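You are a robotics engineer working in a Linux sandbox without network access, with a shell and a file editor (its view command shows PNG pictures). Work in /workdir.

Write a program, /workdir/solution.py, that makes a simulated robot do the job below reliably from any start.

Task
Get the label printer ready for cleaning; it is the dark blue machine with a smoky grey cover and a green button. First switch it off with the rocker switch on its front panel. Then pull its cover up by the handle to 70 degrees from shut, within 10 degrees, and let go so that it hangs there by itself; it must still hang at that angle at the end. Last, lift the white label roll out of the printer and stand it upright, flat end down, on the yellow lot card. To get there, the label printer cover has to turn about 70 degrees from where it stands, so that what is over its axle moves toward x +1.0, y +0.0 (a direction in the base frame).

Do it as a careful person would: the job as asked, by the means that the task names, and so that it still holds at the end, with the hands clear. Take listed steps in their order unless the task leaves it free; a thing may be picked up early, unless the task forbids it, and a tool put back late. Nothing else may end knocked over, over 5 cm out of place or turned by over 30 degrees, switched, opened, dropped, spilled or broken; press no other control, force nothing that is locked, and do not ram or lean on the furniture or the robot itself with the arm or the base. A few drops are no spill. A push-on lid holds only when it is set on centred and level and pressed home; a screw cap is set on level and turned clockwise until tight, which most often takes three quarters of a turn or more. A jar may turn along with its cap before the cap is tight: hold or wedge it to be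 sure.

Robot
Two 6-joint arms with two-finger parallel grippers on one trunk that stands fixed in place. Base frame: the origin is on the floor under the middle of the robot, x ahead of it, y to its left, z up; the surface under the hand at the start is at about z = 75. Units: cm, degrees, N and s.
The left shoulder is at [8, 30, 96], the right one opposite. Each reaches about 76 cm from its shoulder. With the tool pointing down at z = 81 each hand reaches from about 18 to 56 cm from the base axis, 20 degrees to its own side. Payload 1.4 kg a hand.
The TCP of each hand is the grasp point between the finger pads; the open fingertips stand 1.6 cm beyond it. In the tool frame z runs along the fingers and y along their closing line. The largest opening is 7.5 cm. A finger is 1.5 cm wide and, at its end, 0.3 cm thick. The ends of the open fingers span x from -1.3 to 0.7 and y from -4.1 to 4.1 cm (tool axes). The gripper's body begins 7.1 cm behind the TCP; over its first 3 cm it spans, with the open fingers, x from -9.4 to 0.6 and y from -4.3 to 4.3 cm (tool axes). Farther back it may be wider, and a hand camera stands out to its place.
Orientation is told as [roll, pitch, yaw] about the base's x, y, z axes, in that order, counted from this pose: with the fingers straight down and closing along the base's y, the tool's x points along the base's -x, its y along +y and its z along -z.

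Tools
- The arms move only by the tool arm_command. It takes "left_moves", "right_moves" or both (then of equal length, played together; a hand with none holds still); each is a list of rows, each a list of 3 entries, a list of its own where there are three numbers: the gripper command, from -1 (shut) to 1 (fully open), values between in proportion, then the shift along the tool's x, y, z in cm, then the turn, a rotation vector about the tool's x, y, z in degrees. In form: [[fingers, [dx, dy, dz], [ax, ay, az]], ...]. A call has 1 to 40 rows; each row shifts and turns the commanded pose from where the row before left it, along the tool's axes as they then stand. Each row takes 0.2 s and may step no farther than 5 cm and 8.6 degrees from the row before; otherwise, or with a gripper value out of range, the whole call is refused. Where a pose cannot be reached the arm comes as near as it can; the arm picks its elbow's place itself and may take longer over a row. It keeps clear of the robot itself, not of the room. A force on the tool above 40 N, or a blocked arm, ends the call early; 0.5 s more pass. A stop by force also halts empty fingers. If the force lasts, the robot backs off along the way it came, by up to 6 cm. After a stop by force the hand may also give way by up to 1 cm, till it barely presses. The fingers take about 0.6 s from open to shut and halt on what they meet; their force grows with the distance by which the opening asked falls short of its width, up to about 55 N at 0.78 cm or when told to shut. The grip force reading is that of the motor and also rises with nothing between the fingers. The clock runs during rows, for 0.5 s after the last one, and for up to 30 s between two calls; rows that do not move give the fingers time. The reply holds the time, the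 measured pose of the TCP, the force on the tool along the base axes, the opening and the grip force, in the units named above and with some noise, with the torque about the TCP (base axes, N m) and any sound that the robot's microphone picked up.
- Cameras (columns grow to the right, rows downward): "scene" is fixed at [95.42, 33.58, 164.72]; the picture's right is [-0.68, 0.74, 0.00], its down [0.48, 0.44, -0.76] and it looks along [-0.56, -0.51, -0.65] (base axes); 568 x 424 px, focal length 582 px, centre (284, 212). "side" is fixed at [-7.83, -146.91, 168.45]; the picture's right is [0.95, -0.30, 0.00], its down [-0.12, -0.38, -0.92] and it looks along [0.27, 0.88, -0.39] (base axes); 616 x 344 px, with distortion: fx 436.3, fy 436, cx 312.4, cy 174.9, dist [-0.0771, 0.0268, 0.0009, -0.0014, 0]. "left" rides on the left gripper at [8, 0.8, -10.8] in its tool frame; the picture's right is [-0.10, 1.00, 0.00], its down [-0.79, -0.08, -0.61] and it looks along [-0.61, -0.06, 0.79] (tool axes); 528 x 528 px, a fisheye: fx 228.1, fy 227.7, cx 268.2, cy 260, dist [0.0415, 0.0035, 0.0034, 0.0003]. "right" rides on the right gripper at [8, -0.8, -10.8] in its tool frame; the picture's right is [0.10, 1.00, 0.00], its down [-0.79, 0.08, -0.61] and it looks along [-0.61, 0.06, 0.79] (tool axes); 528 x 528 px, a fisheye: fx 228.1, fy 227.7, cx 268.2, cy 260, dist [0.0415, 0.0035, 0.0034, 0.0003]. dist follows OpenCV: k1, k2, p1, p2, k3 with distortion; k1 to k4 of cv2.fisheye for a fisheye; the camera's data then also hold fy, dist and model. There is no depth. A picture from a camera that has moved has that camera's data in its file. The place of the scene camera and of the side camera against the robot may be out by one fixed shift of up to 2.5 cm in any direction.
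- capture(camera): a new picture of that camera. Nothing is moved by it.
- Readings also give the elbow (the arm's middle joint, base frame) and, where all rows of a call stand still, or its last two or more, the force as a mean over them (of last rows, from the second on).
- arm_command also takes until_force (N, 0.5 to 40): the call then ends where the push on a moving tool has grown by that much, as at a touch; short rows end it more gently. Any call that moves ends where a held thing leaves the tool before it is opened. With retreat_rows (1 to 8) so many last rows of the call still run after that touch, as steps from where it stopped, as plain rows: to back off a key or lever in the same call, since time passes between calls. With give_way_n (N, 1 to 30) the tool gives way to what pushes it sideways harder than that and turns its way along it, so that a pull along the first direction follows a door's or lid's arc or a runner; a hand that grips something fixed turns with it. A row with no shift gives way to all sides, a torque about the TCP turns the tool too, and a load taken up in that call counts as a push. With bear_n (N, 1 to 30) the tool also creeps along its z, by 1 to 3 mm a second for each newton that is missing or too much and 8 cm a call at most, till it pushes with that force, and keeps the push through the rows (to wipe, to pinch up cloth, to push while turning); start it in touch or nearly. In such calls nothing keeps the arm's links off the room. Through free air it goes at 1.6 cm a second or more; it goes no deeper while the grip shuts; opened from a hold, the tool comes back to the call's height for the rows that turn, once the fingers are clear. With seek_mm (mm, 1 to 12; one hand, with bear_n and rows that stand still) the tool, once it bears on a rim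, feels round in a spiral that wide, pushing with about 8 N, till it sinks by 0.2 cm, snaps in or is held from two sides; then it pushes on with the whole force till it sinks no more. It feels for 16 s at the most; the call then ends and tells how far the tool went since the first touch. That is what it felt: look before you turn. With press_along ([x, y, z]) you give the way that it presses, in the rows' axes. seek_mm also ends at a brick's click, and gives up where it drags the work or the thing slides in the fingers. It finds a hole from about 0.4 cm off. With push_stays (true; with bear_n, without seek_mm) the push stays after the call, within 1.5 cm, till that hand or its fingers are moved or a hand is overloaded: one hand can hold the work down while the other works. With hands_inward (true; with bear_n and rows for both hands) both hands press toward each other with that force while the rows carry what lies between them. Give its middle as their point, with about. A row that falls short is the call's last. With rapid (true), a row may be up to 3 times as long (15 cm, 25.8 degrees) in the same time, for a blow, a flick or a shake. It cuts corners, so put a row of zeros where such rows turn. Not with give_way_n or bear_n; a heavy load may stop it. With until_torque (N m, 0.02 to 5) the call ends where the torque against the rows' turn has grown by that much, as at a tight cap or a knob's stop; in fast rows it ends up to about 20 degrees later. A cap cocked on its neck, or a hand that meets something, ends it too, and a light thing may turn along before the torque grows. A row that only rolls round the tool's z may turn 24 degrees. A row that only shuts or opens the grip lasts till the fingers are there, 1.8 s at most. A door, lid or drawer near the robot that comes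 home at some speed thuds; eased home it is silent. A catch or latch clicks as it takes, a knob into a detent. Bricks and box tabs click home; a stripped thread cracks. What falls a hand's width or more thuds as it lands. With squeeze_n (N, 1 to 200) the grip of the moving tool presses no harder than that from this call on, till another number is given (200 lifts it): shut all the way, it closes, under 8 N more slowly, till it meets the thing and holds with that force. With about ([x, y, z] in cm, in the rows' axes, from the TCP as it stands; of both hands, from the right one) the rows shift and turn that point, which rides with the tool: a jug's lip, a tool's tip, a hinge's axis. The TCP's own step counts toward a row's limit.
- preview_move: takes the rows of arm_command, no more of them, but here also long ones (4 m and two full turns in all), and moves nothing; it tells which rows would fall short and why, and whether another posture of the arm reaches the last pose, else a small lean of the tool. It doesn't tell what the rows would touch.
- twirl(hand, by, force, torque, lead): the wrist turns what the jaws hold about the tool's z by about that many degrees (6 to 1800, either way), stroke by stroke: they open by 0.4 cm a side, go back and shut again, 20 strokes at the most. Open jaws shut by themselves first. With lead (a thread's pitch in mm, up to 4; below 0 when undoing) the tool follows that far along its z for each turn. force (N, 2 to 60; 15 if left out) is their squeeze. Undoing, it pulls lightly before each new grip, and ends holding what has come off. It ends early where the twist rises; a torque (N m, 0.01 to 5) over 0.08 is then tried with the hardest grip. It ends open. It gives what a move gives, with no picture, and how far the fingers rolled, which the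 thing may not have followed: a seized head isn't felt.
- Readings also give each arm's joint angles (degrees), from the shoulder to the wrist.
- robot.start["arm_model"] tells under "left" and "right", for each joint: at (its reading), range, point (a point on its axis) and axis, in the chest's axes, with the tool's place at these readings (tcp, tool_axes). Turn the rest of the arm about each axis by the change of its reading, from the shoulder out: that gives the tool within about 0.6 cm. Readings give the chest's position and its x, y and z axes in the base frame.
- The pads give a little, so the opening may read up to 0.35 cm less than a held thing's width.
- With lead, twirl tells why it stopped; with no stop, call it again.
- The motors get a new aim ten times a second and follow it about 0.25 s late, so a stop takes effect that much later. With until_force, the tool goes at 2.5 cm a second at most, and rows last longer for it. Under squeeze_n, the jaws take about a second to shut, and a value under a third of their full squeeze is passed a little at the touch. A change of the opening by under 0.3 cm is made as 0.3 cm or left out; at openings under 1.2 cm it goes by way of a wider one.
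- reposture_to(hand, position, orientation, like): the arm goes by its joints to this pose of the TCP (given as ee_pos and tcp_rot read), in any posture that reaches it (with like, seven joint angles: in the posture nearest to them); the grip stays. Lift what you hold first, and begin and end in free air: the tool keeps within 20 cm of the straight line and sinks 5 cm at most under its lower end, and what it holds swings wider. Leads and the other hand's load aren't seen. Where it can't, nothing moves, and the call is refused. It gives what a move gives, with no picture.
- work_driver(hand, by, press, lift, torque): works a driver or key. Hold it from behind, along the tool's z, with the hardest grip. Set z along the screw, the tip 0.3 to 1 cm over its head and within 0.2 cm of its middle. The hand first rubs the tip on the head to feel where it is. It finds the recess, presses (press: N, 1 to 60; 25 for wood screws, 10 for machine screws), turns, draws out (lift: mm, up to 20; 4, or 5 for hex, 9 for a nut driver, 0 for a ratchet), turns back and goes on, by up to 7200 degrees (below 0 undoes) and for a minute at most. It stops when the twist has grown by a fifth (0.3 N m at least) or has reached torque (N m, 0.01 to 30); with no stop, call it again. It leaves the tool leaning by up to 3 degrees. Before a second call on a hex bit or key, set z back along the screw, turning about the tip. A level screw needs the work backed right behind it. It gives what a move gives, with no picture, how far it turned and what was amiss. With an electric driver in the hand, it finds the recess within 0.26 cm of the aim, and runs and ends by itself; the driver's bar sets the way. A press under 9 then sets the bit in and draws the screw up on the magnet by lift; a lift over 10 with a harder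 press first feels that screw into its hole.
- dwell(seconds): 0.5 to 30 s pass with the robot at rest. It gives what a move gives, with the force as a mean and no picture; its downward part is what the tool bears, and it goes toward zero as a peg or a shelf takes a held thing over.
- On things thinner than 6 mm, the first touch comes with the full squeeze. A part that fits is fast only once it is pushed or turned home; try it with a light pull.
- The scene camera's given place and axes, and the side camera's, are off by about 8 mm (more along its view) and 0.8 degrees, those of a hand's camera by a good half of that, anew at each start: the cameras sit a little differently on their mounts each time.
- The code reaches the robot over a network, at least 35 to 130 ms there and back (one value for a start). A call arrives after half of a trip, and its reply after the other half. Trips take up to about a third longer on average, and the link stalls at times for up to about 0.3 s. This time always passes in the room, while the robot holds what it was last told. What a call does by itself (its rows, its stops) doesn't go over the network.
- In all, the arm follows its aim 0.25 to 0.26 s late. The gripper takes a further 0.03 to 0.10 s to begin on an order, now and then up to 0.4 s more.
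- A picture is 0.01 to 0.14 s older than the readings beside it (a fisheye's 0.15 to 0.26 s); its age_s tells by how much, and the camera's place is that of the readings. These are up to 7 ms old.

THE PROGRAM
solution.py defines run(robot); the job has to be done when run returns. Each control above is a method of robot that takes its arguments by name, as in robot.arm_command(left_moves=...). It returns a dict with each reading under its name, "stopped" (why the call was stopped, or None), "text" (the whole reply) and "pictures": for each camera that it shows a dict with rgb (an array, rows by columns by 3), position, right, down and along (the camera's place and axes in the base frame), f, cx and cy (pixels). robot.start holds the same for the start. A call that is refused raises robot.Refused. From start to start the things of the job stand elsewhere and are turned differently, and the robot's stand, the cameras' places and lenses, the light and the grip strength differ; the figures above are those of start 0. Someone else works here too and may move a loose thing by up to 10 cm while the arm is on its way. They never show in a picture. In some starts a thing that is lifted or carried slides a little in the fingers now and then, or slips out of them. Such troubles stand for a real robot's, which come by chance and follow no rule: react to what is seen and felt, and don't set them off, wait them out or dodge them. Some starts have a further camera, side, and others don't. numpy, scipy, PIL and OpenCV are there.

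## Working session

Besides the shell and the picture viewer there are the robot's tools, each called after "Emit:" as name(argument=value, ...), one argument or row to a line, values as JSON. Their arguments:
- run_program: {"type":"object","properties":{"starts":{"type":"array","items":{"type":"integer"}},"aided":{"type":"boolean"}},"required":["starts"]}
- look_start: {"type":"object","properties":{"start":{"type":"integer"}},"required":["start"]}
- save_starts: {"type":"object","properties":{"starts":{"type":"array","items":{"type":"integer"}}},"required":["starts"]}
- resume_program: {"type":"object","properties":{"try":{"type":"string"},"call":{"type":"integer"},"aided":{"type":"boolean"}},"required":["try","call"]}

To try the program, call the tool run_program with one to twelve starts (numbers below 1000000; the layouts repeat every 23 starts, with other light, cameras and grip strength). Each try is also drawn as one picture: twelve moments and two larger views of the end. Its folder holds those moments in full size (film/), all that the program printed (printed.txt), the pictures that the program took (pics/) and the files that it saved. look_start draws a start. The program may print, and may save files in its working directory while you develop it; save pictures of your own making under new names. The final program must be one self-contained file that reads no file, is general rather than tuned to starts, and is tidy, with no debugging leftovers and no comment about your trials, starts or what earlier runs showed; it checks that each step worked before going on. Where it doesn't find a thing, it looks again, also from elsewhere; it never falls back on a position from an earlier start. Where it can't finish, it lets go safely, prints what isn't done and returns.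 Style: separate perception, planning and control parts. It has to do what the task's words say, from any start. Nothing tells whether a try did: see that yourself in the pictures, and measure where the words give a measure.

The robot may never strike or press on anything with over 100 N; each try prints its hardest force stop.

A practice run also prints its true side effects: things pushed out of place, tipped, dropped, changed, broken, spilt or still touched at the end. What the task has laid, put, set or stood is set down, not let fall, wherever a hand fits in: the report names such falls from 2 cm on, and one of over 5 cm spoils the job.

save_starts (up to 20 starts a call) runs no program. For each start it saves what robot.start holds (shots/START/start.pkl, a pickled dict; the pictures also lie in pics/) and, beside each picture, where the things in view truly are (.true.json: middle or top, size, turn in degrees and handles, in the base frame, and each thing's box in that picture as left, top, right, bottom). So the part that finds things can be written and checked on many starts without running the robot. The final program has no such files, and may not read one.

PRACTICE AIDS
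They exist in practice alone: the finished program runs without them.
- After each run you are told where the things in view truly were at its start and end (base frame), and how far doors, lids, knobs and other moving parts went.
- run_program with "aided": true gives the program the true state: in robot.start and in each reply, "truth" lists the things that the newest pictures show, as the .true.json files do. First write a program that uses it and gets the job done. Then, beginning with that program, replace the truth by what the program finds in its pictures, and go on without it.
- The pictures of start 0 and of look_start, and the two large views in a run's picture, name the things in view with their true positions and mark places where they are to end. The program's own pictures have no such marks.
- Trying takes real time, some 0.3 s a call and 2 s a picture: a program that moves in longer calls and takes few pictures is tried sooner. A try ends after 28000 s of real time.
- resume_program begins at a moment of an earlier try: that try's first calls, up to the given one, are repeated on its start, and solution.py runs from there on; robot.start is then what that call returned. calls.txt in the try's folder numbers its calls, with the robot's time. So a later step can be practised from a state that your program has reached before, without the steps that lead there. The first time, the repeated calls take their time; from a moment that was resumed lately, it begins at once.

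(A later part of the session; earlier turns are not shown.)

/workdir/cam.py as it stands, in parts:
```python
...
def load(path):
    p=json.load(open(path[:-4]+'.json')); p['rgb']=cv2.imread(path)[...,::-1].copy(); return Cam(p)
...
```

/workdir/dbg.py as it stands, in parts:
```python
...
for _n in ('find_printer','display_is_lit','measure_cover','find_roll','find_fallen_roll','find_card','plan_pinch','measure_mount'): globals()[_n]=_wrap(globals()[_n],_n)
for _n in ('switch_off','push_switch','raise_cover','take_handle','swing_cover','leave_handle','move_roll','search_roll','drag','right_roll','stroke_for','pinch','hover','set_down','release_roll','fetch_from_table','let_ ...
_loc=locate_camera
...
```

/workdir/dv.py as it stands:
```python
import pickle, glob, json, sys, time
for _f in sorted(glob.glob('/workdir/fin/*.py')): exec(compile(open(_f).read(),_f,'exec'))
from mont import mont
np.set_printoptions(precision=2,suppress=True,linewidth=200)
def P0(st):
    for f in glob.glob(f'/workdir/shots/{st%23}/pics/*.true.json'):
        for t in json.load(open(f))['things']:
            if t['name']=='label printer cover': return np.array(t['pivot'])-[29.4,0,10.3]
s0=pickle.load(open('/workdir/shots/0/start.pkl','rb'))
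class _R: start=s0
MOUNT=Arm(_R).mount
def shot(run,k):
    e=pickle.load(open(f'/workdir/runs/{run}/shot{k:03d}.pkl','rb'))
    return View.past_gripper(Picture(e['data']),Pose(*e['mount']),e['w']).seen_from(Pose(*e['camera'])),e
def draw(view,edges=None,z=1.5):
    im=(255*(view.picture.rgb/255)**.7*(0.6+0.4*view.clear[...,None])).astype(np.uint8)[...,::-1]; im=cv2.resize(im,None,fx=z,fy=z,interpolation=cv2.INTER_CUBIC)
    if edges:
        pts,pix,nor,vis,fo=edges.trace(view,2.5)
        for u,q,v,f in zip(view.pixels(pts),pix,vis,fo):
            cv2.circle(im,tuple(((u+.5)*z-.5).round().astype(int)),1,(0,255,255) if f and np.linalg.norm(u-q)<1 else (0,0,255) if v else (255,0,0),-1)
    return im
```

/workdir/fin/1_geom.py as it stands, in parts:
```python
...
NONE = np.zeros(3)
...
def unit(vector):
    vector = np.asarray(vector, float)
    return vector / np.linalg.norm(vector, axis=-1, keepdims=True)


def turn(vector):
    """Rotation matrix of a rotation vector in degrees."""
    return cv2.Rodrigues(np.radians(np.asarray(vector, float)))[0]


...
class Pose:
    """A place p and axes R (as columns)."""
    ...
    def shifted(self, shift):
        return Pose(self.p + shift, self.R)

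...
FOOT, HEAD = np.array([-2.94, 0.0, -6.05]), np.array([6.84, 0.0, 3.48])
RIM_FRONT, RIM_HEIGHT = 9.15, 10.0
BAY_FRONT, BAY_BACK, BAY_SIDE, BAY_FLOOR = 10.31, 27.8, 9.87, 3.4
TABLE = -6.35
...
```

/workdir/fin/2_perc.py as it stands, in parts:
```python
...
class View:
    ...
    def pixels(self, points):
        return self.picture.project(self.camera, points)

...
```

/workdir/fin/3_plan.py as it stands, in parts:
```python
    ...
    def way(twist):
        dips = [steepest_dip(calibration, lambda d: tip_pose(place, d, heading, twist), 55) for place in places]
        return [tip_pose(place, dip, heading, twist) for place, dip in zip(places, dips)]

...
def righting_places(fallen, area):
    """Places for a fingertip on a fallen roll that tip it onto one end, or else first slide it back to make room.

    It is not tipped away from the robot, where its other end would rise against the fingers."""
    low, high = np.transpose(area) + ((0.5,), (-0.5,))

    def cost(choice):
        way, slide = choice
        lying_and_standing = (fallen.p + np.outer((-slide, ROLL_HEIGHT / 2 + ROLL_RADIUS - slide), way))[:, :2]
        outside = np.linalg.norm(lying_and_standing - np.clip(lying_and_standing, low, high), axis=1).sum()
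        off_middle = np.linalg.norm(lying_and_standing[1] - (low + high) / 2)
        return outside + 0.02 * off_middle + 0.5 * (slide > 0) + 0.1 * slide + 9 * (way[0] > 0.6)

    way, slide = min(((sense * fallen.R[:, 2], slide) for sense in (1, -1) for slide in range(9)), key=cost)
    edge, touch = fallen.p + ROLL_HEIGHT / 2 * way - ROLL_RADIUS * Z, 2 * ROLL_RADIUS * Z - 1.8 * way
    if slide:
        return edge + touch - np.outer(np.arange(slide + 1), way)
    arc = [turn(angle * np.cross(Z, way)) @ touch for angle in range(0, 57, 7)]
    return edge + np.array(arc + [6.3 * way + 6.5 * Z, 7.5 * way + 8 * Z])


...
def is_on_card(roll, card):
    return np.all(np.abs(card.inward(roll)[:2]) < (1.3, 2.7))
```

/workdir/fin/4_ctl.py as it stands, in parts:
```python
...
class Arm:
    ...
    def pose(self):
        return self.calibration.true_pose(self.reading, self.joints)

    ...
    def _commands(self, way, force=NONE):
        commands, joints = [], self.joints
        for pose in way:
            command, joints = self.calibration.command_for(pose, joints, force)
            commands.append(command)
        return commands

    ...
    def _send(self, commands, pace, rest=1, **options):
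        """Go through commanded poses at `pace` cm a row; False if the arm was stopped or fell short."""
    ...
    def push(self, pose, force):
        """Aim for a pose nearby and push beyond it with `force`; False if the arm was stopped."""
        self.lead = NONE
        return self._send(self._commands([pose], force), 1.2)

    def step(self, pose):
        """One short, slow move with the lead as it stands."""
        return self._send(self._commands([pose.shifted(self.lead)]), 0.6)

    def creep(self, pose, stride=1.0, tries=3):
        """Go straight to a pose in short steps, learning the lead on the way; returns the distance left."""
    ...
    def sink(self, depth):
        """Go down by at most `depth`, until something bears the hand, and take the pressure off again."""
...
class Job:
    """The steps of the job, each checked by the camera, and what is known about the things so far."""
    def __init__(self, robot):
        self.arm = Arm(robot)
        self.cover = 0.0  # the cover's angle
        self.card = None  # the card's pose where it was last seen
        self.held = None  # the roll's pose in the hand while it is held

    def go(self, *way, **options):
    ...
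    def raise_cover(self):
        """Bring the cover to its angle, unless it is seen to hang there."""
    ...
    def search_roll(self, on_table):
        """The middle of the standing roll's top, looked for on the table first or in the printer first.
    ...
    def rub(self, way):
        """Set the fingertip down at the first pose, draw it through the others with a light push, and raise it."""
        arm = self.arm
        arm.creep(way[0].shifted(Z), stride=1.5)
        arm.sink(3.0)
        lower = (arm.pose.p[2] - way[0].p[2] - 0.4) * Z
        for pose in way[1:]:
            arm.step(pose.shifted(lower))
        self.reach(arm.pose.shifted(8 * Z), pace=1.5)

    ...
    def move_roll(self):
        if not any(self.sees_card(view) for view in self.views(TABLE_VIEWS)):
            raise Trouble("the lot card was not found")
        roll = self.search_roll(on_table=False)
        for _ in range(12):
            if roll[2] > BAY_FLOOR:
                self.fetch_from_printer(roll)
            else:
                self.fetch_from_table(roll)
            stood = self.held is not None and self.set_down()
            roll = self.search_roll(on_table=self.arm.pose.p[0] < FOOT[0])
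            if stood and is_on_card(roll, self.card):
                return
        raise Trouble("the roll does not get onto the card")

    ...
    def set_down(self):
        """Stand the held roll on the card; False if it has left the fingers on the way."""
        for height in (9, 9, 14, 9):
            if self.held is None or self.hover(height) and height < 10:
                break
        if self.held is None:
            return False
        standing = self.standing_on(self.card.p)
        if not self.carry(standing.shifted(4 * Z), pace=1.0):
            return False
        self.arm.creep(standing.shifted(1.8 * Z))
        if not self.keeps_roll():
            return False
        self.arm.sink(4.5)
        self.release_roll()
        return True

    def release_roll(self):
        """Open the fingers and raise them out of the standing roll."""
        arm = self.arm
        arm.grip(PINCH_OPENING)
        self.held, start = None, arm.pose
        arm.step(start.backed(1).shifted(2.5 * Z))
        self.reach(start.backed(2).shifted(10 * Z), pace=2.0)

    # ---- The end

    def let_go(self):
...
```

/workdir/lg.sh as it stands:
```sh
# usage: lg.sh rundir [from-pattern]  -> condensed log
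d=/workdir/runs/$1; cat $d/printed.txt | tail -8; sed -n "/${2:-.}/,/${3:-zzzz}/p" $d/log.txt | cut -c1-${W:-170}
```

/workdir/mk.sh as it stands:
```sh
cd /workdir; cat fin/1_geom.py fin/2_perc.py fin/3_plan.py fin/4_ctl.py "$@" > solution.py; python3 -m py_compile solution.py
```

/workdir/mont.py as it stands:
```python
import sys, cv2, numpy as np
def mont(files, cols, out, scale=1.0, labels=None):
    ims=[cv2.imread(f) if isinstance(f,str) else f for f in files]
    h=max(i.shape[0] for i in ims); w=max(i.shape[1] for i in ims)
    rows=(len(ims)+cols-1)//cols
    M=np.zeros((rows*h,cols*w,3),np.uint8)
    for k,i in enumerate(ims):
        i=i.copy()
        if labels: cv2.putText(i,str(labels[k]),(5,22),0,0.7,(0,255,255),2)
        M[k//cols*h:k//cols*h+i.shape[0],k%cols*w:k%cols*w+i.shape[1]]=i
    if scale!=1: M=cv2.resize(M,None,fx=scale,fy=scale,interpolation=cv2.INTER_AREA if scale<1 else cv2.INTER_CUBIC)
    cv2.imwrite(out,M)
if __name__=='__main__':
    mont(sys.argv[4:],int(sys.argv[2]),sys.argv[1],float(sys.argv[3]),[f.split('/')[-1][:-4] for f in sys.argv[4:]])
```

```bash
cd /workdir; cat > res.py <<'E'
# usage: res.py RUN SHOT [cover] -> tail.py that goes on with the roll from that shot's state
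import sys,pickle,base64,numpy as np
run,k=sys.argv[1],int(sys.argv[2])
e=pickle.load(open(f'/workdir/runs/{run}/shot{k:03d}.pkl','rb'))
s0=pickle.load(open('/workdir/shots/0/start.pkl','rb'))
L=lambda x: x.tolist() if isinstance(x,np.ndarray) else [L(i) for i in x] if isinstance(x,(tuple,list)) else x
st=dict(mount=L(e['mount']),values=L(e['values']),sightings=L(e['sightings']),model={k:s0[k] for k in('arm_model','chest position','chest axes')})
open('/workdir/tail.py','w').write('''
ST=%r
class _Res:
    def __init__(s,r): s.r=r; s.start={**r.start,**r.capture(camera='right'),**ST['model']}
    def __getattr__(s,n): return getattr(s.r,n)
def run(robot):
    job=Job(_Res(robot)); a=job.arm; a.mount=Pose(*ST['mount']); a.calibration.values=np.array(ST['values'])
    a.calibration.sightings=[(Pose(*x),np.array(j),Pose(*y)) for x,j,y in ST['sightings']]; job.cover=69.5
    job.card=Pose((-19.8,3,TABLE),turn(Z*5))
    try: job.move_roll(); job.raise_cover(); print('done')
    except Trouble as t: print('Trouble',t)
'''%st)
c=[l.split()[0] for l in open(f'/workdir/runs/{run}/calls.txt') if 'capture' in l]
print('call',c[k])
E
python3 res.py 031_start7 16; bash mk.sh dbg.py tail.py; python3 res.py 031_start6 14;python3 res.py 031_start7 16
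```

```text
call 126
call 97
call 126
```

Emit:
resume_program(
  try="031_start7",
  call=126,
  aided=true,
)

```text
start 7: the program ran to its end; ended at 274 s after 70 calls; force stops 0; side effects: label roll in tipped; picture: runs/032_start7/film.png
truly, at the start (base frame, cm): label printer power switch middle [48.2, -1.2, 82.8], turned to 50.0 degrees (shut 0.0, open 50.0); label printer cover middle [67.9, -10.0, 92.8], turned to -0.0 degrees (shut 0.0, open 100.0); lot card middle [29.0, -7.0, 75.0], turned -85.0 degrees; date coder heat switch middle [47.3, 34.0, 81.8], turned to -0.0 degrees (shut 0.0, open 50.0); check weigher power switch middle [49.2, -37.2, 82.8], turned to 50.0 degrees (shut 0.0, open 50.0); pre-inked stamp middle [35.0, -21.0, 78.9], turned -90.0 degrees; label printer print button middle [49.0, -17.8, 82.9], slid to -0.0 (shut 0.0, open 0.5); packing list middle [32.0, 20.0, 75.0], its own corners [[23.9, 10.0, 75.0], [38.6, 9.0, 75.0], [40.1, 30.0, 75.0], [25.4, 31.0, 75.0]], 100% lying open; sample pouch middle [32.0, 52.0, 75.2]; check weigher tare button middle [50.0, -58.0, 82.9], slid to -0.0 (shut 0.0, open 0.5); check weigher pan middle [65.5, -48.0, 86.8], slid to -0.0 (shut -0.3, open 1.1); pouch sealer time dial middle [47.9, 62.0, 82.2], turned to 0.0 degrees (shut 0.0, open 120.0); date coder arm middle [70.0, 24.0, 105.8], turned to -0.0 degrees (shut 0.0, open 34.0); pouch sealer power switch middle [48.2, 69.5, 82.8], turned to 50.0 degrees (shut 0.0, open 50.0); sample pouch middle [32.0, 68.0, 75.2]; code scanner power switch middle [49.2, -72.0, 82.8], turned to 50.0 degrees (shut 0.0, open 50.0)
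truly, at the end (base frame, cm): label printer power switch middle [47.3, -1.2, 81.8], turned to -0.0 degrees (shut 0.0, open 50.0); label printer cover middle [75.5, -10.0, 101.7], turned to 69.2 degrees (shut 0.0, open 100.0); started label roll middle [31.0, -6.1, 77.8], turned 7.0 degrees; lot card middle [30.9, -6.3, 75.0], turned -90.0 degrees; date coder heat switch middle [47.3, 34.0, 81.8], turned to -0.0 degrees (shut 0.0, open 50.0); packing list middle [32.0, 20.0, 75.0], its own corners [[23.9, 10.0, 75.0], [38.6, 9.0, 75.0], [40.1, 30.0, 75.0], [25.4, 31.0, 75.0]], 100% lying open; label printer print button middle [49.0, -17.8, 82.9], slid to -0.0 (shut 0.0, open 0.5); sample pouch middle [32.0, 52.0, 75.2]; pre-inked stamp middle [35.0, -21.0, 78.9], turned -90.0 degrees; pouch sealer time dial middle [47.9, 62.0, 82.2], turned to 0.0 degrees (shut 0.0, open 120.0); date coder arm middle [70.0, 24.0, 105.8], turned to -0.0 degrees (shut 0.0, open 34.0); check weigher power switch middle [49.2, -37.2, 82.8], turned to 50.0 degrees (shut 0.0, open 50.0); pouch sealer power switch middle [48.2, 69.5, 82.8], turned to 50.0 degrees (shut 0.0, open 50.0); sample pouch middle [32.0, 68.0, 75.2]
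truly, parts that move: label printer power switch turns from 0 (shut) to 50 (open) degrees: 50 at the start, -0 to 50 on the way, -0 at the end; label printer cover turns from 0 (shut) to 100 (open) degrees: -0 at the start, -0 to 69.3 on the way, 69.2 at the end; date coder heat switch turns from 0 (shut) to 50 (open) degrees: -0 at the start, -0 to -0 on the way, -0 at the end; check weigher power switch turns from 0 (shut) to 50 (open) degrees: 50 at the start, 50 to 50 on the way, 50 at the end; label printer print button slides from 0 (shut) to 5 (open) mm: -0 at the start, -0 to -0 on the way, -0 at the end; check weigher tare button slides from 0 (shut) to 5 (open) mm: -0 at the start, -0 to -0 on the way, -0 at the end; check weigher pan slides from -3 (shut) to 11 (open) mm: -0 at the start, -0 to -0 on the way, -0 at the end; pouch sealer time dial turns from 0 (shut) to 120 (open) degrees: 0 at the start, 0 to 0 on the way, 0 at the end
done
```

```bash
cd /workdir; W=150 bash lg.sh 032_start7 'right_roll' 'fetch_from_table' | head -60
```

```text
done
== right_roll P[-12.37  -0.13  -2.72]/[-1. 90.  1.] True
== stroke_for [[-13.32  -0.15   0.91]
 [-14.21  -0.17   1.08]
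 [-15.13  -0.19   1.13]
 [-16.04  -0.21   1.07]
 [-16.94  -0.23   0.91]
 [-17.81  -0.24   0.63]
 [-18.64  -0.26   0.25]
 [-19.41  -0.28  -0.23]
 [-20.13  -0.29  -0.8 ]
 [-21.42  -0.32   0.15]
 [-22.61  -0.34   1.65]]
t 199.2 at [-13.74  -0.13   6.9 ] dip 80 h 38 lag [-0.4  0.   0.4] F [-6 -4 -1] w 0.4  
  shot 5 switch -0.0  cover 69.2 roll [-12.2   -0.2   -0.05] 90/91.0 card [-19.8   3.   -6.4] 0/-85.0
     locate [-0.17 -0.34 -0.18] [ 0.7 -0.7  0.7]
     find_fallen_roll -> P[-12.47  -0.21  -2.72]/[-1. 90.  1.]
t 201.2 at [-13.4   -0.07   6.  ] dip 79 h 39 lag [-0.1  0.2  0.6] F [-1  0  1] w 0.0  
t 202.6 at [-13.48  -0.11   4.71] dip 79 h 39 lag [-0.2  0.2  0.6] F [0 0 1] w 0.0  
t 203.9 at [-13.26  -0.07   3.66] dip 79 h 39 lag [-0.   0.3  0.7] F [0 0 1] w 0.0  
t 204.9 at [-13.45  -0.22   3.46] dip 80 h 39 lag [-0.2  0.3  0.6] F [0 1 2] w 0.0  
t 206.0 at [-13.35  -0.19   3.04] dip 79 h 39 lag [0.  0.3 0.6] F [0 1 1] w 0.0  
t 207.1 at [-13.37  -0.19   2.63] dip 79 h 39 lag [-0.   0.3  0.6] F [1 0 3] w 0.0  
t 208.1 at [-13.36  -0.2    2.6 ] dip 79 h 39 lag [-0.   0.3  1. ] F [-1  0  4] w 0.0  
t 209.2 at [-13.36  -0.2    2.6 ] dip 79 h 39 lag [-0.   0.3  1.4] F [0 0 7] w 0.0  
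t 210.2 at [-13.37  -0.19   2.64] dip 79 h 39 lag [-0.   0.3  0.9] F [-1  1  4] w 0.0  
t 211.5 at [-13.51  -0.06   2.65] dip 78 h 38 lag [0.7 0.4 0.9] F [4 1 5] w 0.0  
t 212.8 at [-13.66  -0.03   2.62] dip 77 h 35 lag [1.4 0.5 0.8] F [5 1 3] w 0.0  
t 214.0 at [-14.58  -0.05   2.78] dip 77 h 34 lag [1.4 0.5 1. ] F [4 1 5] w 0.0  
t 215.3 at [-15.65  -0.08   2.84] dip 77 h 35 lag [1.3 0.5 1.3] F [3 1 6] w 0.0  
t 216.5 at [-16.22   0.15   2.83] dip 76 h 35 lag [1.6 0.7 1.5] F [4 1 7] w 0.0  
t 217.8 at [-16.92   0.61   2.75] dip 75 h 38 lag [1.7 1.2 1.8] F [3 2 8] w 0.0  
t 219.1 at [-18.42   1.64   2.21] dip 75 h 49 lag [1.  2.2 1.8] F [-1  2  7] w 0.0  
t 220.3 at [-20.1   -0.28   0.54] dip 79 h 43 lag [0.  0.3 0.6] F [ 0 -1  2] w 0.0  
t 221.7 at [-21.39  -0.63   0.72] dip 80 h 41 lag [ 0.   0.  -0.1] F [ 2  2 -2] w 0.0  
t 223.4 at [-22.55  -0.7    2.21] dip 80 h 40 lag [ 0.1 -0.  -0.2] F [ 5  3 -1] w 0.0  
t 225.4 at [-22.89  -0.79   9.84] dip 81 h 41 lag [-0.3 -0.1 -0.4] F [ 2  0 -2] w 0.0  
t 227.3 at [-12.53   0.21  18.26] dip 88 h 7 lag [-0.5  0.2  0.3] F [-7 -5 -4] w 7.5  
  shot 6 switch -0.0  cover 69.2 roll [-13.9   -0.8   -0.85] 179/17.0 card [-18.1   3.3  -6.4] 0/-90.0
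     locate [0.36 0.65 0.28] [-0.7  0.6 -0.6]
     find_roll -> [-14.02  -0.65  -0.72]
     find_card -> P[-18.33   3.46  -6.16]/[0. 0. 0.]
== fetch_from_table [-14.02  -0.65  -0.72]
```

```bash
cd /workdir; python3 - <<'E'
from dv import *
ims=[];lab=[]
def crop(r,k,p):
    v,e=shot(r,k); u=v.pixels(np.array(p,float)); u=u.astype(int); s=75
    im=np.pad(v.picture.rgb,((s,s),(s,s),(0,0)))[u[1]:u[1]+2*s,u[0]:u[0]+2*s]
    im=np.clip((im-60)*1.45,0,255).astype(np.uint8)[...,::-1]
    ims.append(cv2.resize(im,None,fx=3,fy=3,interpolation=cv2.INTER_CUBIC)); lab.append(f'{r} {k}')
crop('032_start7',5,(-12.3,-.2,-1)); crop('032_start7',6,(-14,-.7,-2)); crop('032_start7',7,(-14,-.7,-2))
crop('031_start2',14,(-20.6,-2.7,-2)); crop('031_start2',15,(-20.6,-2.7,-2)); crop('031_start1',13,(10,-1.5,14))
mont(ims,3,'v/a.png',1,lab)
E
```

```text
(no output)
```

View /workdir/v/a.png

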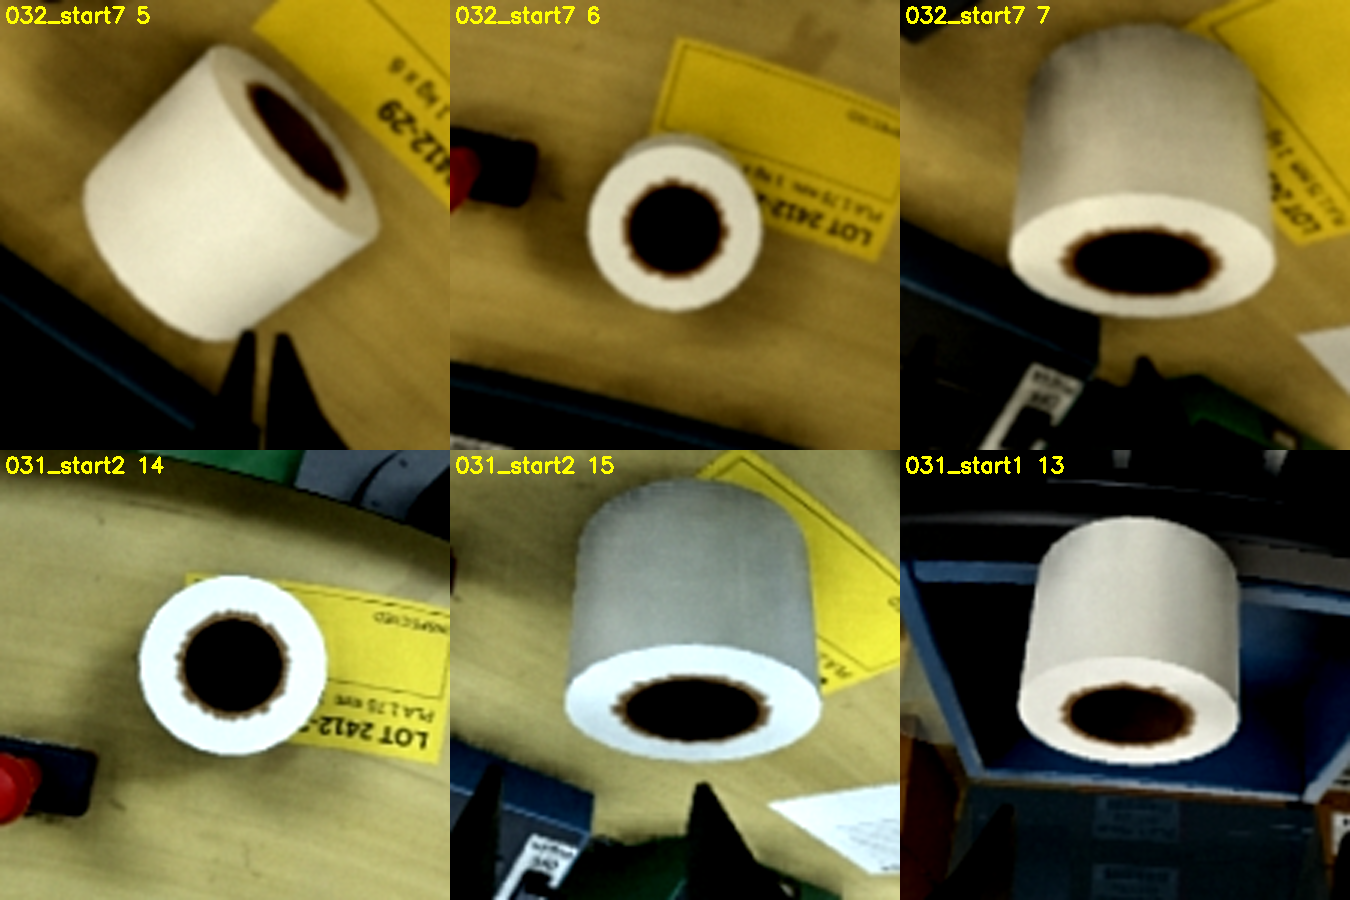

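```bash
cd /workdir; cat > ed.py <<'E'
def sub(f,a,b,n=1):
    s=open(f).read(); assert s.count(a)>=1,(f,a); assert n==0 or s.count(a)==n,(f,a,s.count(a)); open(f,'w').write(s.replace(a,b))
G,P,L,C=['/workdir/fin/%s.py'%n for n in('1_geom','2_perc','3_plan','4_ctl')]
E
python3 - <<'E'
from ed import *
sub(L,'''    It is not tipped away from the robot, where its other end would rise against the fingers."""
    low, high = np.transpose(area) + ((0.5,), (-0.5,))
''','''    It is tipped back toward the printer's rim, from where it will have toppled."""
    low, high = np.transpose(area) + ((0.5,), (-0.5,))
    onward = np.sign(fallen.p[0] - RIM_FRONT) * X
''')
sub(L,'9 * (way[0] > 0.6)','9 * (way @ onward > 0.6)')
sub(C,'''        self.held = None  # the roll's pose in the hand while it is held
''','''        self.card_home = None  # its pose from before a roll fell onto the table
        self.held = None  # the roll's pose in the hand while it is held
''')
sub(C,'''            roll = self.search_roll(on_table=self.arm.pose.p[0] < FOOT[0])
            if stood and is_on_card(roll, self.card):
                return
''','''            card = self.card
            roll = self.search_roll(on_table=self.arm.pose.p[0] < FOOT[0])
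            if stood and is_on_card(roll, self.card):
                return
            if not stood and roll[2] < BAY_FLOOR:
                self.card_home = self.card_home or card
''')
sub(C,'''        self.arm.sink(4.5)
        self.release_roll()
        return True
''','''        self.arm.sink(4.5)
        self.slide_card_home()
        self.release_roll()
        return True

    def slide_card_home(self):
        """If the falling roll has shoved the card, draw it most of the way back under the roll."""
        shove = (self.card.p - (self.card_home or self.card).p) * (1, 1, 0)
        if np.linalg.norm(shove) > 3.5:
            back = 1.5 * unit(shove) - shove
            self.arm.creep(self.arm.pose.shifted(back - 0.2 * Z), tries=1)
            self.arm.push(self.arm.pose, NONE)
            self.card = self.card.shifted(back)
''')
sub('dbg.py',"'set_down','release_roll'","'set_down','slide_card_home','release_roll'")
sub('res.py',"job.card=Pose((-19.8,3,TABLE),turn(Z*5))","job.card=job.card_home=Pose((-19.8,3,TABLE),turn(Z*5)); _a=job.sees_card; N=[0]\n    def _sc(v): N[0]+=1; return N[0]==1 or _a(v)\n    job.sees_card=_sc")
E
python3 res.py 031_start6 14; bash mk.sh dbg.py tail.py
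```

```text
call 97
```

Emit:
resume_program(
  try="031_start6",
  call=97,
  aided=true,
)

```text
start 6: the program ran to its end; ended at 389 s after 179 calls; force stops 0; side effects: none; picture: runs/033_start6/film.png
truly, at the start (base frame, cm): label printer power switch middle [48.2, -1.2, 82.8], turned to 50.0 degrees (shut 0.0, open 50.0); label printer cover middle [67.9, -10.0, 92.8], turned to -0.0 degrees (shut 0.0, open 100.0); lot card middle [29.0, -7.0, 75.0], turned -85.0 degrees; date coder heat switch middle [47.3, 34.0, 81.8], turned to -0.0 degrees (shut 0.0, open 50.0); check weigher power switch middle [49.2, -37.2, 82.8], turned to 50.0 degrees (shut 0.0, open 50.0); pre-inked stamp middle [35.0, -21.0, 78.9], turned -90.0 degrees; label printer print button middle [49.0, -17.8, 82.9], slid to -0.0 (shut 0.0, open 0.5); packing list middle [32.0, 20.0, 75.0], its own corners [[23.9, 10.0, 75.0], [38.6, 9.0, 75.0], [40.1, 30.0, 75.0], [25.4, 31.0, 75.0]], 100% lying open; sample pouch middle [32.0, 52.0, 75.2]; check weigher tare button middle [50.0, -58.0, 82.9], slid to -0.0 (shut 0.0, open 0.5); check weigher pan middle [65.5, -48.0, 86.8], slid to -0.0 (shut -0.3, open 1.1); pouch sealer time dial middle [47.9, 62.0, 82.2], turned to 0.0 degrees (shut 0.0, open 120.0); date coder arm middle [70.0, 24.0, 105.8], turned to -0.0 degrees (shut 0.0, open 34.0); pouch sealer power switch middle [48.2, 69.5, 82.8], turned to 50.0 degrees (shut 0.0, open 50.0); sample pouch middle [32.0, 68.0, 75.2]; code scanner power switch middle [49.2, -72.0, 82.8], turned to 50.0 degrees (shut 0.0, open 50.0)
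truly, at the end (base frame, cm): label printer power switch middle [47.3, -1.2, 81.8], turned to -0.0 degrees (shut 0.0, open 50.0); label printer cover middle [75.8, -10.0, 101.8], turned to 70.6 degrees (shut 0.0, open 100.0); started label roll middle [29.1, -6.7, 77.8], turned -133.0 degrees; lot card middle [29.7, -6.3, 75.0], turned -84.0 degrees; date coder heat switch middle [47.3, 34.0, 81.8], turned to -0.0 degrees (shut 0.0, open 50.0); packing list middle [32.0, 20.0, 75.0], its own corners [[23.9, 10.0, 75.0], [38.6, 9.0, 75.0], [40.1, 30.0, 75.0], [25.4, 31.0, 75.0]], 100% lying open; label printer print button middle [49.0, -17.8, 82.9], slid to -0.0 (shut 0.0, open 0.5); sample pouch middle [32.0, 52.0, 75.2]; pre-inked stamp middle [35.0, -21.0, 78.9], turned -90.0 degrees; pouch sealer time dial middle [47.9, 62.0, 82.2], turned to 0.0 degrees (shut 0.0, open 120.0); date coder arm middle [70.0, 24.0, 105.8], turned to -0.0 degrees (shut 0.0, open 34.0); check weigher power switch middle [49.2, -37.2, 82.8], turned to 50.0 degrees (shut 0.0, open 50.0); pouch sealer power switch middle [48.2, 69.5, 82.8], turned to 50.0 degrees (shut 0.0, open 50.0); sample pouch middle [32.0, 68.0, 75.2]
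truly, parts that move: label printer power switch turns from 0 (shut) to 50 (open) degrees: 50 at the start, -0 to 50 on the way, -0 at the end; label printer cover turns from 0 (shut) to 100 (open) degrees: -0 at the start, -0 to 70.6 on the way, 70.6 at the end; date coder heat switch turns from 0 (shut) to 50 (open) degrees: -0 at the start, -0 to -0 on the way, -0 at the end; check weigher power switch turns from 0 (shut) to 50 (open) degrees: 50 at the start, 50 to 50 on the way, 50 at the end; label printer print button slides from 0 (shut) to 5 (open) mm: -0 at the start, -0 to -0 on the way, -0 at the end; check weigher tare button slides from 0 (shut) to 5 (open) mm: -0 at the start, -0 to -0 on the way, -0 at the end; check weigher pan slides from -3 (shut) to 11 (open) mm: -0 at the start, -0 to -0 on the way, -0 at the end; pouch sealer time dial turns from 0 (shut) to 120 (open) degrees: 0 at the start, 0 to 0 on the way, 0 at the end
done
```

```bash
cd /workdir; W=150 bash lg.sh 033_start6 'right_roll' '== pinch' | grep -v '^ \[' | head -90
```

```text
done
== right_roll P[14.06 -4.14  7.03]/[-115.   22.  115.] False
== stroke_for [[13.18 -3.79 10.66]
t 137.1 at [11.61 -3.98 16.23] dip 55 h 15 lag [-0.8  0.4  0.3] F [-7 -1 -3] w 0.0  
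  shot 2 switch -0.0  cover 70.6 roll [14.2  -5.    9.75] 90/102.0 card [-19.8   3.   -6.4] 0/-85.0
     locate [ 0.09 -0.33 -0.07] [-0.1 -0.4 -0.4]
     find_fallen_roll -> P[14.17 -5.01  7.03]/[-8. 90.  8.]
== stroke_for [[13.24 -5.17 10.66]
t 140.3 at [12.08 -5.31 16.61] dip 55 h 14 lag [-0.3  0.4  0.6] F [3 1 2] w 0.0  
  shot 3 switch -0.0  cover 70.6 roll [14.2  -5.    9.75] 90/102.0 card [-19.8   3.   -6.4] 0/-85.0
     locate [-0.07 -0.04 -0.04] [-0.2  0.5 -0.1]
     find_fallen_roll -> P[14.18 -4.97  7.03]/[-9. 90.  9.]
t 142.2 at [12.25 -5.45 15.93] dip 54 h 14 lag [-0.2  0.4  1.2] F [0 1 1] w 0.0  
t 143.6 at [12.35 -5.47 14.47] dip 54 h 14 lag [-0.2  0.5  1.3] F [0 1 2] w 0.0  
t 144.9 at [12.41 -5.51 13.14] dip 54 h 14 lag [-0.2  0.6  1.4] F [0 0 2] w 0.0  
t 145.9 at [12.42 -5.68 12.98] dip 54 h 14 lag [-0.2  0.5  1.3] F [0 0 1] w 0.0  
t 146.9 at [12.47 -5.81 12.47] dip 54 h 14 lag [-0.2  0.4  1.2] F [0 0 1] w 0.0  
t 147.9 at [12.55 -5.81 12.23] dip 54 h 14 lag [-0.1  0.4  1.3] F [1 1 2] w 0.0  
t 148.8 at [12.57 -5.8  11.82] dip 54 h 14 lag [-0.1  0.4  1.3] F [-1  0  1] w 0.0  
t 149.8 at [12.79 -5.74 11.81] dip 53 h 14 lag [0.1 0.5 1.7] F [1 0 3] w 0.0  
t 150.8 at [13.02 -5.65 11.74] dip 52 h 14 lag [0.4 0.6 2.1] F [2 0 3] w 0.0  
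t 151.7 at [13.2  -5.63 11.74] dip 51 h 14 lag [0.5 0.6 2.5] F [1 1 4] w 0.0  
t 153.0 at [13.   -5.66 11.8 ] dip 52 h 14 lag [0.4 0.6 1.6] F [-7 -2  0] w 0.0  
t 154.2 at [13.69 -5.56 11.8 ] dip 53 h 15 lag [0.1 0.4 1.7] F [-6  0  0] w 0.0  
t 155.4 at [14.63 -5.37 11.82] dip 53 h 15 lag [0.  0.5 1.7] F [-7 -2  0] w 0.0  
t 156.5 at [15.56 -5.16 11.81] dip 53 h 15 lag [-0.   0.5  1.7] F [-7 -2 -1] w 0.0  
t 157.7 at [16.62 -4.99 11.83] dip 53 h 15 lag [0.  0.5 1.7] F [-8 -1  0] w 0.0  
t 158.9 at [17.61 -4.82 11.83] dip 53 h 15 lag [0.  0.5 1.7] F [-8 -1 -1] w 0.0  
t 160.1 at [18.52 -4.65 11.84] dip 53 h 15 lag [-0.   0.5  1.7] F [-8 -1  0] w 0.0  
t 161.2 at [19.25 -4.55 11.49] dip 52 h 15 lag [-0.2  0.4  1.4] F [0 0 1] w 0.0  
t 163.5 at [19.08 -4.39 19.01] dip 47 h 15 lag [-0.2  0.2 -0.5] F [ 0  0 -1] w 0.0  
t 166.7 at [ 3.93  0.09 21.89] dip 53 h 0 lag [-0.1  0.1 -0.1] F [5 2 1] w 7.5  
  shot 4 switch -0.0  cover 70.6 roll [16.7  -3.9   9.65] 90/105.0 card [-19.8   3.   -6.4] 0/-85.0
     locate [-0.01  0.01 -0.05] [ 0.2 -0.1  0. ]
     find_roll -> None
     find_roll -> None
     find_fallen_roll -> P[16.36 -3.84  7.03]/[-10.  90.  10.]
== right_roll P[16.36 -3.84  7.03]/[-10.  90.  10.] False
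== stroke_for [[15.43 -4.05 10.66]
t 172.3 at [14.04 -4.08 16.58] dip 55 h 15 lag [-0.6  0.5  0.6] F [-6 -1 -2] w 0.0  
  shot 5 switch -0.0  cover 70.6 roll [16.7  -3.9   9.65] 90/105.0 card [-19.8   3.   -6.4] 0/-85.0
     locate [0.06 0.01 0.06] [ 0.  -0.3 -0. ]
     find_fallen_roll -> P[16.55 -3.81  7.03]/[-13.  89.  13.]
t 174.7 at [14.67 -4.32 16.  ] dip 54 h 15 lag [-0.3  0.4  1.2] F [5 1 2] w 0.0  
t 176.1 at [14.78 -4.45 14.46] dip 54 h 15 lag [-0.2  0.4  1.2] F [0 1 1] w 0.0  
t 177.5 at [14.87 -4.45 13.17] dip 54 h 15 lag [-0.2  0.5  1.3] F [-1  0  1] w 0.0  
t 178.5 at [14.86 -4.46 13.01] dip 54 h 15 lag [-0.2  0.5  1.3] F [-1  0  2] w 0.0  
t 179.4 at [14.9  -4.41 12.54] dip 54 h 15 lag [-0.2  0.5  1.2] F [-7 -1 -1] w 0.0  
t 180.4 at [15.02 -4.49 12.46] dip 53 h 15 lag [-0.1  0.4  1.5] F [1 1 2] w 0.0  
t 181.4 at [15.01 -4.48 11.99] dip 53 h 15 lag [-0.1  0.4  1.4] F [0 1 1] w 0.0  
t 182.3 at [15.23 -4.41 11.95] dip 53 h 15 lag [0.1 0.5 1.8] F [3 1 3] w 0.0  
t 183.3 at [15.6  -4.34 11.93] dip 51 h 15 lag [0.5 0.6 2.1] F [4 1 3] w 0.0  
t 184.3 at [15.82 -4.26 11.88] dip 51 h 15 lag [0.7 0.7 2.5] F [2 1 3] w 0.0  
t 185.5 at [15.74 -4.24 11.92] dip 51 h 15 lag [0.6 0.7 1.5] F [-1  1  0] w 0.0  
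t 186.7 at [15.99 -4.3  11.95] dip 53 h 15 lag [-0.   0.5  1.7] F [-9 -1  0] w 0.0  
t 187.8 at [16.96 -4.05 11.99] dip 53 h 16 lag [-0.   0.5  1.7] F [-8 -2  0] w 0.0  
t 189.0 at [18.   -3.81 12.01] dip 53 h 16 lag [0.  0.5 1.7] F [-9 -1  0] w 0.0  
t 190.2 at [18.89 -3.65 12.03] dip 53 h 16 lag [-0.   0.5  1.7] F [-9 -1 -1] w 0.0  
t 191.4 at [19.79 -3.49 12.11] dip 51 h 15 lag [-0.1  0.4  1.9] F [-3 -1  2] w 0.0  
t 193.6 at [19.87 -3.22 19.39] dip 45 h 15 lag [ 0.1  0.3 -0.7] F [ 3  1 -1] w 0.0  
t 196.8 at [ 4.07  0.39 22.02] dip 53 h 1 lag [0.1 0.4 0. ] F [6 2 1] w 7.46  
  shot 6 switch -0.0  cover 70.6 roll [18.3  -3.4   9.65] 90/107.0 card [-19.8   3.   -6.4] 0/-85.0
     locate [-0.02 -0.04  0.03] [-0.   0.3  0. ]
     find_roll -> None
     find_roll -> None
     find_fallen_roll -> P[17.98 -3.43  7.03]/[-12.  89.  12.]
== right_roll P[17.98 -3.43  7.03]/[-12.  89.  12.] False
== stroke_for [[17.06 -3.68 10.66]
t 202.9 at [15.66 -3.28 17.04] dip 55 h 14 lag [-0.4  0.3  1.1] F [-7 -2 -3] w 0.0  
  shot 7 switch -0.0  cover 70.6 roll [18.3  -3.4   9.65] 90/107.0 card [-19.8   3.   -6.4] 0/-85.0
     locate None
     find_fallen_roll -> P[18.51 -3.37  7.03]/[-13.  89.  13.]
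t 205.0 at [16.04 -3.23 14.89] dip 55 h 15 lag [-0.4  0.5  0.3] F [3 2 1] w 0.0  
t 206.2 at [16.38 -3.45 14.74] dip 54 h 15 lag [-0.3  0.5  1. ] F [-7 -2 -2] w 0.0  
t 207.6 at [16.77 -3.48 13.51] dip 54 h 15 lag [-0.2  0.5  1.4] F [0 0 1] w 0.0  
t 208.6 at [16.71 -3.6  12.87] dip 54 h 15 lag [-0.2  0.5  1.1] F [3 2 2] w 0.0  
t 209.5 at [16.84 -3.63 12.1 ] dip 54 h 15 lag [-0.2  0.5  0.8] F [4 2 1] w 0.0  
t 210.7 at [17.11 -3.54 12.05] dip 53 h 15 lag [0.1 0.6 1.1] F [6 4 2] w 0.0  
t 211.7 at [17.28 -3.46 12.02] dip 53 h 15 lag [0.3 0.6 1.5] F [5 3 3] w 0.0  
t 212.7 at [17.54 -3.41 11.99] dip 52 h 15 lag [0.5 0.7 1.9] F [6 4 4] w 0.0  
t 213.6 at [17.53 -3.4  12.  ] dip 52 h 15 lag [0.5 0.7 1.4] F [-1  2  0] w 0.0  
t 214.8 at [17.78 -3.3  12.02] dip 53 h 15 lag [-0.1  0.5  1.6] F [-9 -2 -1] w 0.0  
t 216.0 at [18.76 -2.98 12.02] dip 53 h 15 lag [-0.1  0.5  1.6] F [-11  -4  -1] w 0.0  
t 217.2 at [19.54 -2.71 12.03] dip 52 h 15 lag [-0.2  0.6  1.6] F [-7 -3  0] w 0.0  
t 219.4 at [19.4  -2.56 19.8 ] dip 45 h 15 lag [-0.1  0.2 -0.2] F [-3  0 -2] w 0.0  
t 223.2 at [ 4.07  0.14 21.77] dip 53 h -0 lag [ 0.1  0.1 -0.2] F [ 3  1 -1] w 7.48  
  shot 8 switch -0.0  cover 70.6 roll [19.8  -3.    9.65] 90/105.0 card [-19.8   3.   -6.4] 0/-85.0
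     locate [-0.04  0.    0.  ] [-0.1 -0.  -0.1]
     find_roll -> None
     find_roll -> None
```

```bash
cd /workdir; W=130 bash lg.sh 033_start6 'shot 8 ' '== pinch' | grep -v '^ \[' | grep -v 'locate\|find_roll -> None' | sed 's/switch -0.0  cover 70.6//' | head -64
```

```text
done
  shot 8  roll [19.8  -3.    9.65] 90/105.0 card [-19.8   3.   -6.4] 0/-85.0
     find_fallen_roll -> P[19.48 -3.01  7.03]/[-11.  90.  11.]
== right_roll P[19.48 -3.01  7.03]/[-11.  90.  11.] False
== stroke_for [[18.55 -3.23 10.66]
t 229.4 at [17.06 -2.71 16.79] dip 53 h 15 lag [-0.5  0.5  0.8] F [-6 -3 -2] w 0.0  
  shot 9  roll [19.8  -3.    9.65] 90/105.0 card [-19.8   3.   -6.4] 0/-85.0
     find_fallen_roll -> P[20.   -2.99  7.03]/[-11.  89.  11.]
t 231.5 at [17.52 -2.78 15.85] dip 53 h 15 lag [-0.4  0.5  1.2] F [-2 -2  0] w 0.0  
t 232.9 at [17.93 -2.93 14.41] dip 53 h 15 lag [-0.3  0.6  1.2] F [2 0 2] w 0.0  
t 234.2 at [18.06 -3.14 12.71] dip 54 h 15 lag [-0.4  0.6  0.9] F [-7 -2 -2] w 0.0  
t 235.2 at [18.34 -3.1  13.16] dip 54 h 15 lag [-0.2  0.6  1.2] F [3 2 1] w 0.0  
t 236.2 at [18.16 -3.2  12.22] dip 55 h 15 lag [-0.2  0.5  0.3] F [3 0 0] w 0.0  
t 237.2 at [18.1  -3.2  12.33] dip 55 h 15 lag [-0.2  0.5 -0. ] F [-4  0 -2] w 0.0  
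t 238.5 at [18.31 -3.13 12.15] dip 54 h 15 lag [-0.   0.6  0.5] F [9 4 2] w 0.0  
t 239.5 at [18.33 -3.15 12.07] dip 54 h 15 lag [-0.   0.6  0.8] F [0 0 1] w 0.0  
t 240.4 at [18.36 -3.13 12.06] dip 54 h 15 lag [0.  0.6 1.2] F [1 2 2] w 0.0  
t 241.4 at [18.58 -3.08 12.02] dip 53 h 15 lag [0.2 0.6 1.5] F [1 1 3] w 0.0  
t 242.6 at [18.11 -3.24 12.61] dip 54 h 15 lag [-0.2  0.5  1. ] F [-7 -2 -2] w 0.0  
t 243.8 at [19.1  -2.89 12.44] dip 54 h 15 lag [-0.2  0.5  0.5] F [9 4 2] w 0.0  
t 245.0 at [19.88 -2.71 12.26] dip 52 h 15 lag [-0.3  0.5  0.3] F [3 2 0] w 0.0  
t 247.0 at [19.65 -2.52 19.85] dip 44 h 16 lag [-0.2  0.2 -0.4] F [ 2 -1 -1] w 0.0  
t 250.8 at [ 3.87  0.33 21.78] dip 53 h 0 lag [-0.1  0.3 -0.2] F [ 0 -1 -2] w 7.48  
  shot 10  roll [20.2  -2.9   9.65] 90/105.0 card [-19.8   3.   -6.4] 0/-85.0
     find_fallen_roll -> P[19.8  -2.94  7.03]/[-11.  89.  11.]
== right_roll P[19.8  -2.94  7.03]/[-11.  89.  11.] False
== stroke_for [[18.88 -3.17 10.66]
t 257.0 at [17.35 -2.72 16.8 ] dip 52 h 15 lag [-0.6  0.4  0.8] F [-6 -2 -2] w 0.0  
  shot 11  roll [20.2  -2.9   9.65] 90/105.0 card [-19.8   3.   -6.4] 0/-85.0
     find_fallen_roll -> P[20.47 -2.84  7.03]/[-12.  89.  12.]
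t 259.1 at [17.95 -2.73 15.9 ] dip 52 h 15 lag [-0.4  0.5  1.2] F [ 0 -1  1] w 0.0  
t 260.5 at [18.32 -2.79 14.18] dip 53 h 15 lag [-0.3  0.6  1. ] F [-14  -4  -2] w 0.0  
t 261.9 at [18.68 -2.92 13.17] dip 54 h 15 lag [-0.3  0.6  1.2] F [-8 -2 -1] w 0.0  
t 262.9 at [18.68 -2.93 13.17] dip 54 h 15 lag [-0.2  0.7  1.3] F [-7 -2 -1] w 0.0  
t 263.8 at [18.62 -2.97 12.64] dip 54 h 15 lag [-0.2  0.7  0.9] F [2 1 1] w 0.0  
t 264.8 at [18.57 -3.08 12.46] dip 55 h 15 lag [-0.2  0.6  0.6] F [4 2 2] w 0.0  
t 265.8 at [18.84 -3.   12.17] dip 53 h 15 lag [0.  0.7 0.9] F [5 2 3] w 0.0  
t 266.7 at [19.02 -2.97 12.15] dip 53 h 15 lag [0.2 0.7 1.2] F [6 3 3] w 0.0  
t 267.7 at [19.25 -2.87 12.13] dip 52 h 15 lag [0.4 0.8 1.6] F [6 2 2] w 0.0  
t 268.7 at [19.34 -2.87 12.11] dip 52 h 15 lag [0.5 0.8 2. ] F [6 2 4] w 0.0  
t 269.8 at [18.79 -3.06 12.29] dip 53 h 15 lag [-0.   0.6  1.1] F [2 1 1] w 0.0  
t 271.0 at [19.46 -2.83 12.21] dip 53 h 15 lag [-0.3  0.6  1.1] F [-8 -2 -1] w 0.0  
t 273.3 at [19.22 -2.65 19.43] dip 46 h 15 lag [-0.2  0.2 -0.8] F [ 1  0 -1] w 0.0  
t 277.1 at [ 4.08  0.25 21.92] dip 53 h 0 lag [ 0.1  0.3 -0.1] F [4 1 1] w 7.48  
  shot 12  roll [20.8  -2.7   9.65] 90/106.0 card [-19.8   3.   -6.4] 0/-85.0
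     find_fallen_roll -> P[20.43 -2.77  7.03]/[-12.  89.  12.]
== right_roll P[20.43 -2.77  7.03]/[-12.  89.  12.] False
== stroke_for [[19.51 -3.01 10.66]
t 282.8 at [18.43 -2.99 17.01] dip 50 h 15 lag [-0.3  0.5  1. ] F [-11  -2  -2] w 0.0  
  shot 13  roll [20.8  -2.7   9.65] 90/106.0 card [-19.8   3.   -6.4] 0/-85.0
     find_fallen_roll -> P[20.76 -2.72  7.03]/[-13.  89.  13.]
t 284.8 at [18.67 -3.03 15.77] dip 50 h 15 lag [-0.2  0.7  1.2] F [1 1 0] w 0.0  
t 286.2 at [18.78 -3.27 14.28] dip 52 h 15 lag [-0.3  0.7  1.1] F [1 1 1] w 0.0  
t 287.6 at [19.05 -3.45 13.07] dip 53 h 15 lag [-0.2  0.7  1.2] F [-7 -1 -1] w 0.0  
t 288.6 at [19.28 -3.46 12.04] dip 53 h 16 lag [-0.   0.6  0.5] F [4 2 1] w 0.0  
t 289.5 at [19.33 -3.42 12.04] dip 52 h 16 lag [0.  0.7 0.9] F [7 2 2] w 0.0  
t 290.6 at [19.47 -3.4  12.02] dip 52 h 15 lag [0.2 0.7 1.2] F [9 2 3] w 0.0  
t 291.5 at [19.55 -3.38 11.95] dip 51 h 16 lag [0.2 0.7 1.6] F [7 1 5] w 0.0  
t 292.5 at [19.54 -3.4  11.95] dip 51 h 16 lag [0.2 0.7 1.3] F [-3  0 -1] w 0.0  
t 293.7 at [19.09 -3.54 11.99] dip 52 h 15 lag [0.7 0.8 1.4] F [7 2 1] w 0.0  
t 294.9 at [18.06 -3.72 11.98] dip 52 h 16 lag [0.5 0.9 1.3] F [9 2 1] w 0.0  
t 296.1 at [17.15 -3.97 11.91] dip 52 h 16 lag [0.5 0.8 1.3] F [-2  1  0] w 0.0  
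t 297.3 at [16.4  -4.19 11.91] dip 52 h 15 lag [0.6 0.9 1.4] F [8 2 3] w 0.0  
t 298.5 at [15.8  -4.38 11.98] dip 51 h 15 lag [0.8 0.9 1.8] F [7 1 3] w 0.0  
```

```bash
cd /workdir; python3 - <<'E'
from ed import *
sub(C,'''    def step(self, pose):
        """One short, slow move with the lead as it stands."""
        return self._send(self._commands([pose.shifted(self.lead)]), 0.6)''','''    def step(self, pose, force=NONE):
        """One short, slow move with the lead as it stands."""
        return self._send(self._commands([pose.shifted(self.lead)], force), 0.6)''')
sub(C,'''        arm.creep(way[0].shifted(Z), stride=1.5)
        arm.sink(3.0)
        lower = (arm.pose.p[2] - way[0].p[2] - 0.4) * Z
        for pose in way[1:]:
            arm.step(pose.shifted(lower))
''','''        arm.creep(way[0].shifted(0.3 * Z), stride=1.5)
        for pose, force in zip(way, np.linspace(7, 4, len(way))):
            if not arm.step(pose, -force * Z):
                break
''')
sub(L,'np.arange(slide + 1)','np.arange(slide + 2)')
E
python3 res.py 031_start6 14; bash mk.sh dbg.py tail.py
```

```text
call 97
```

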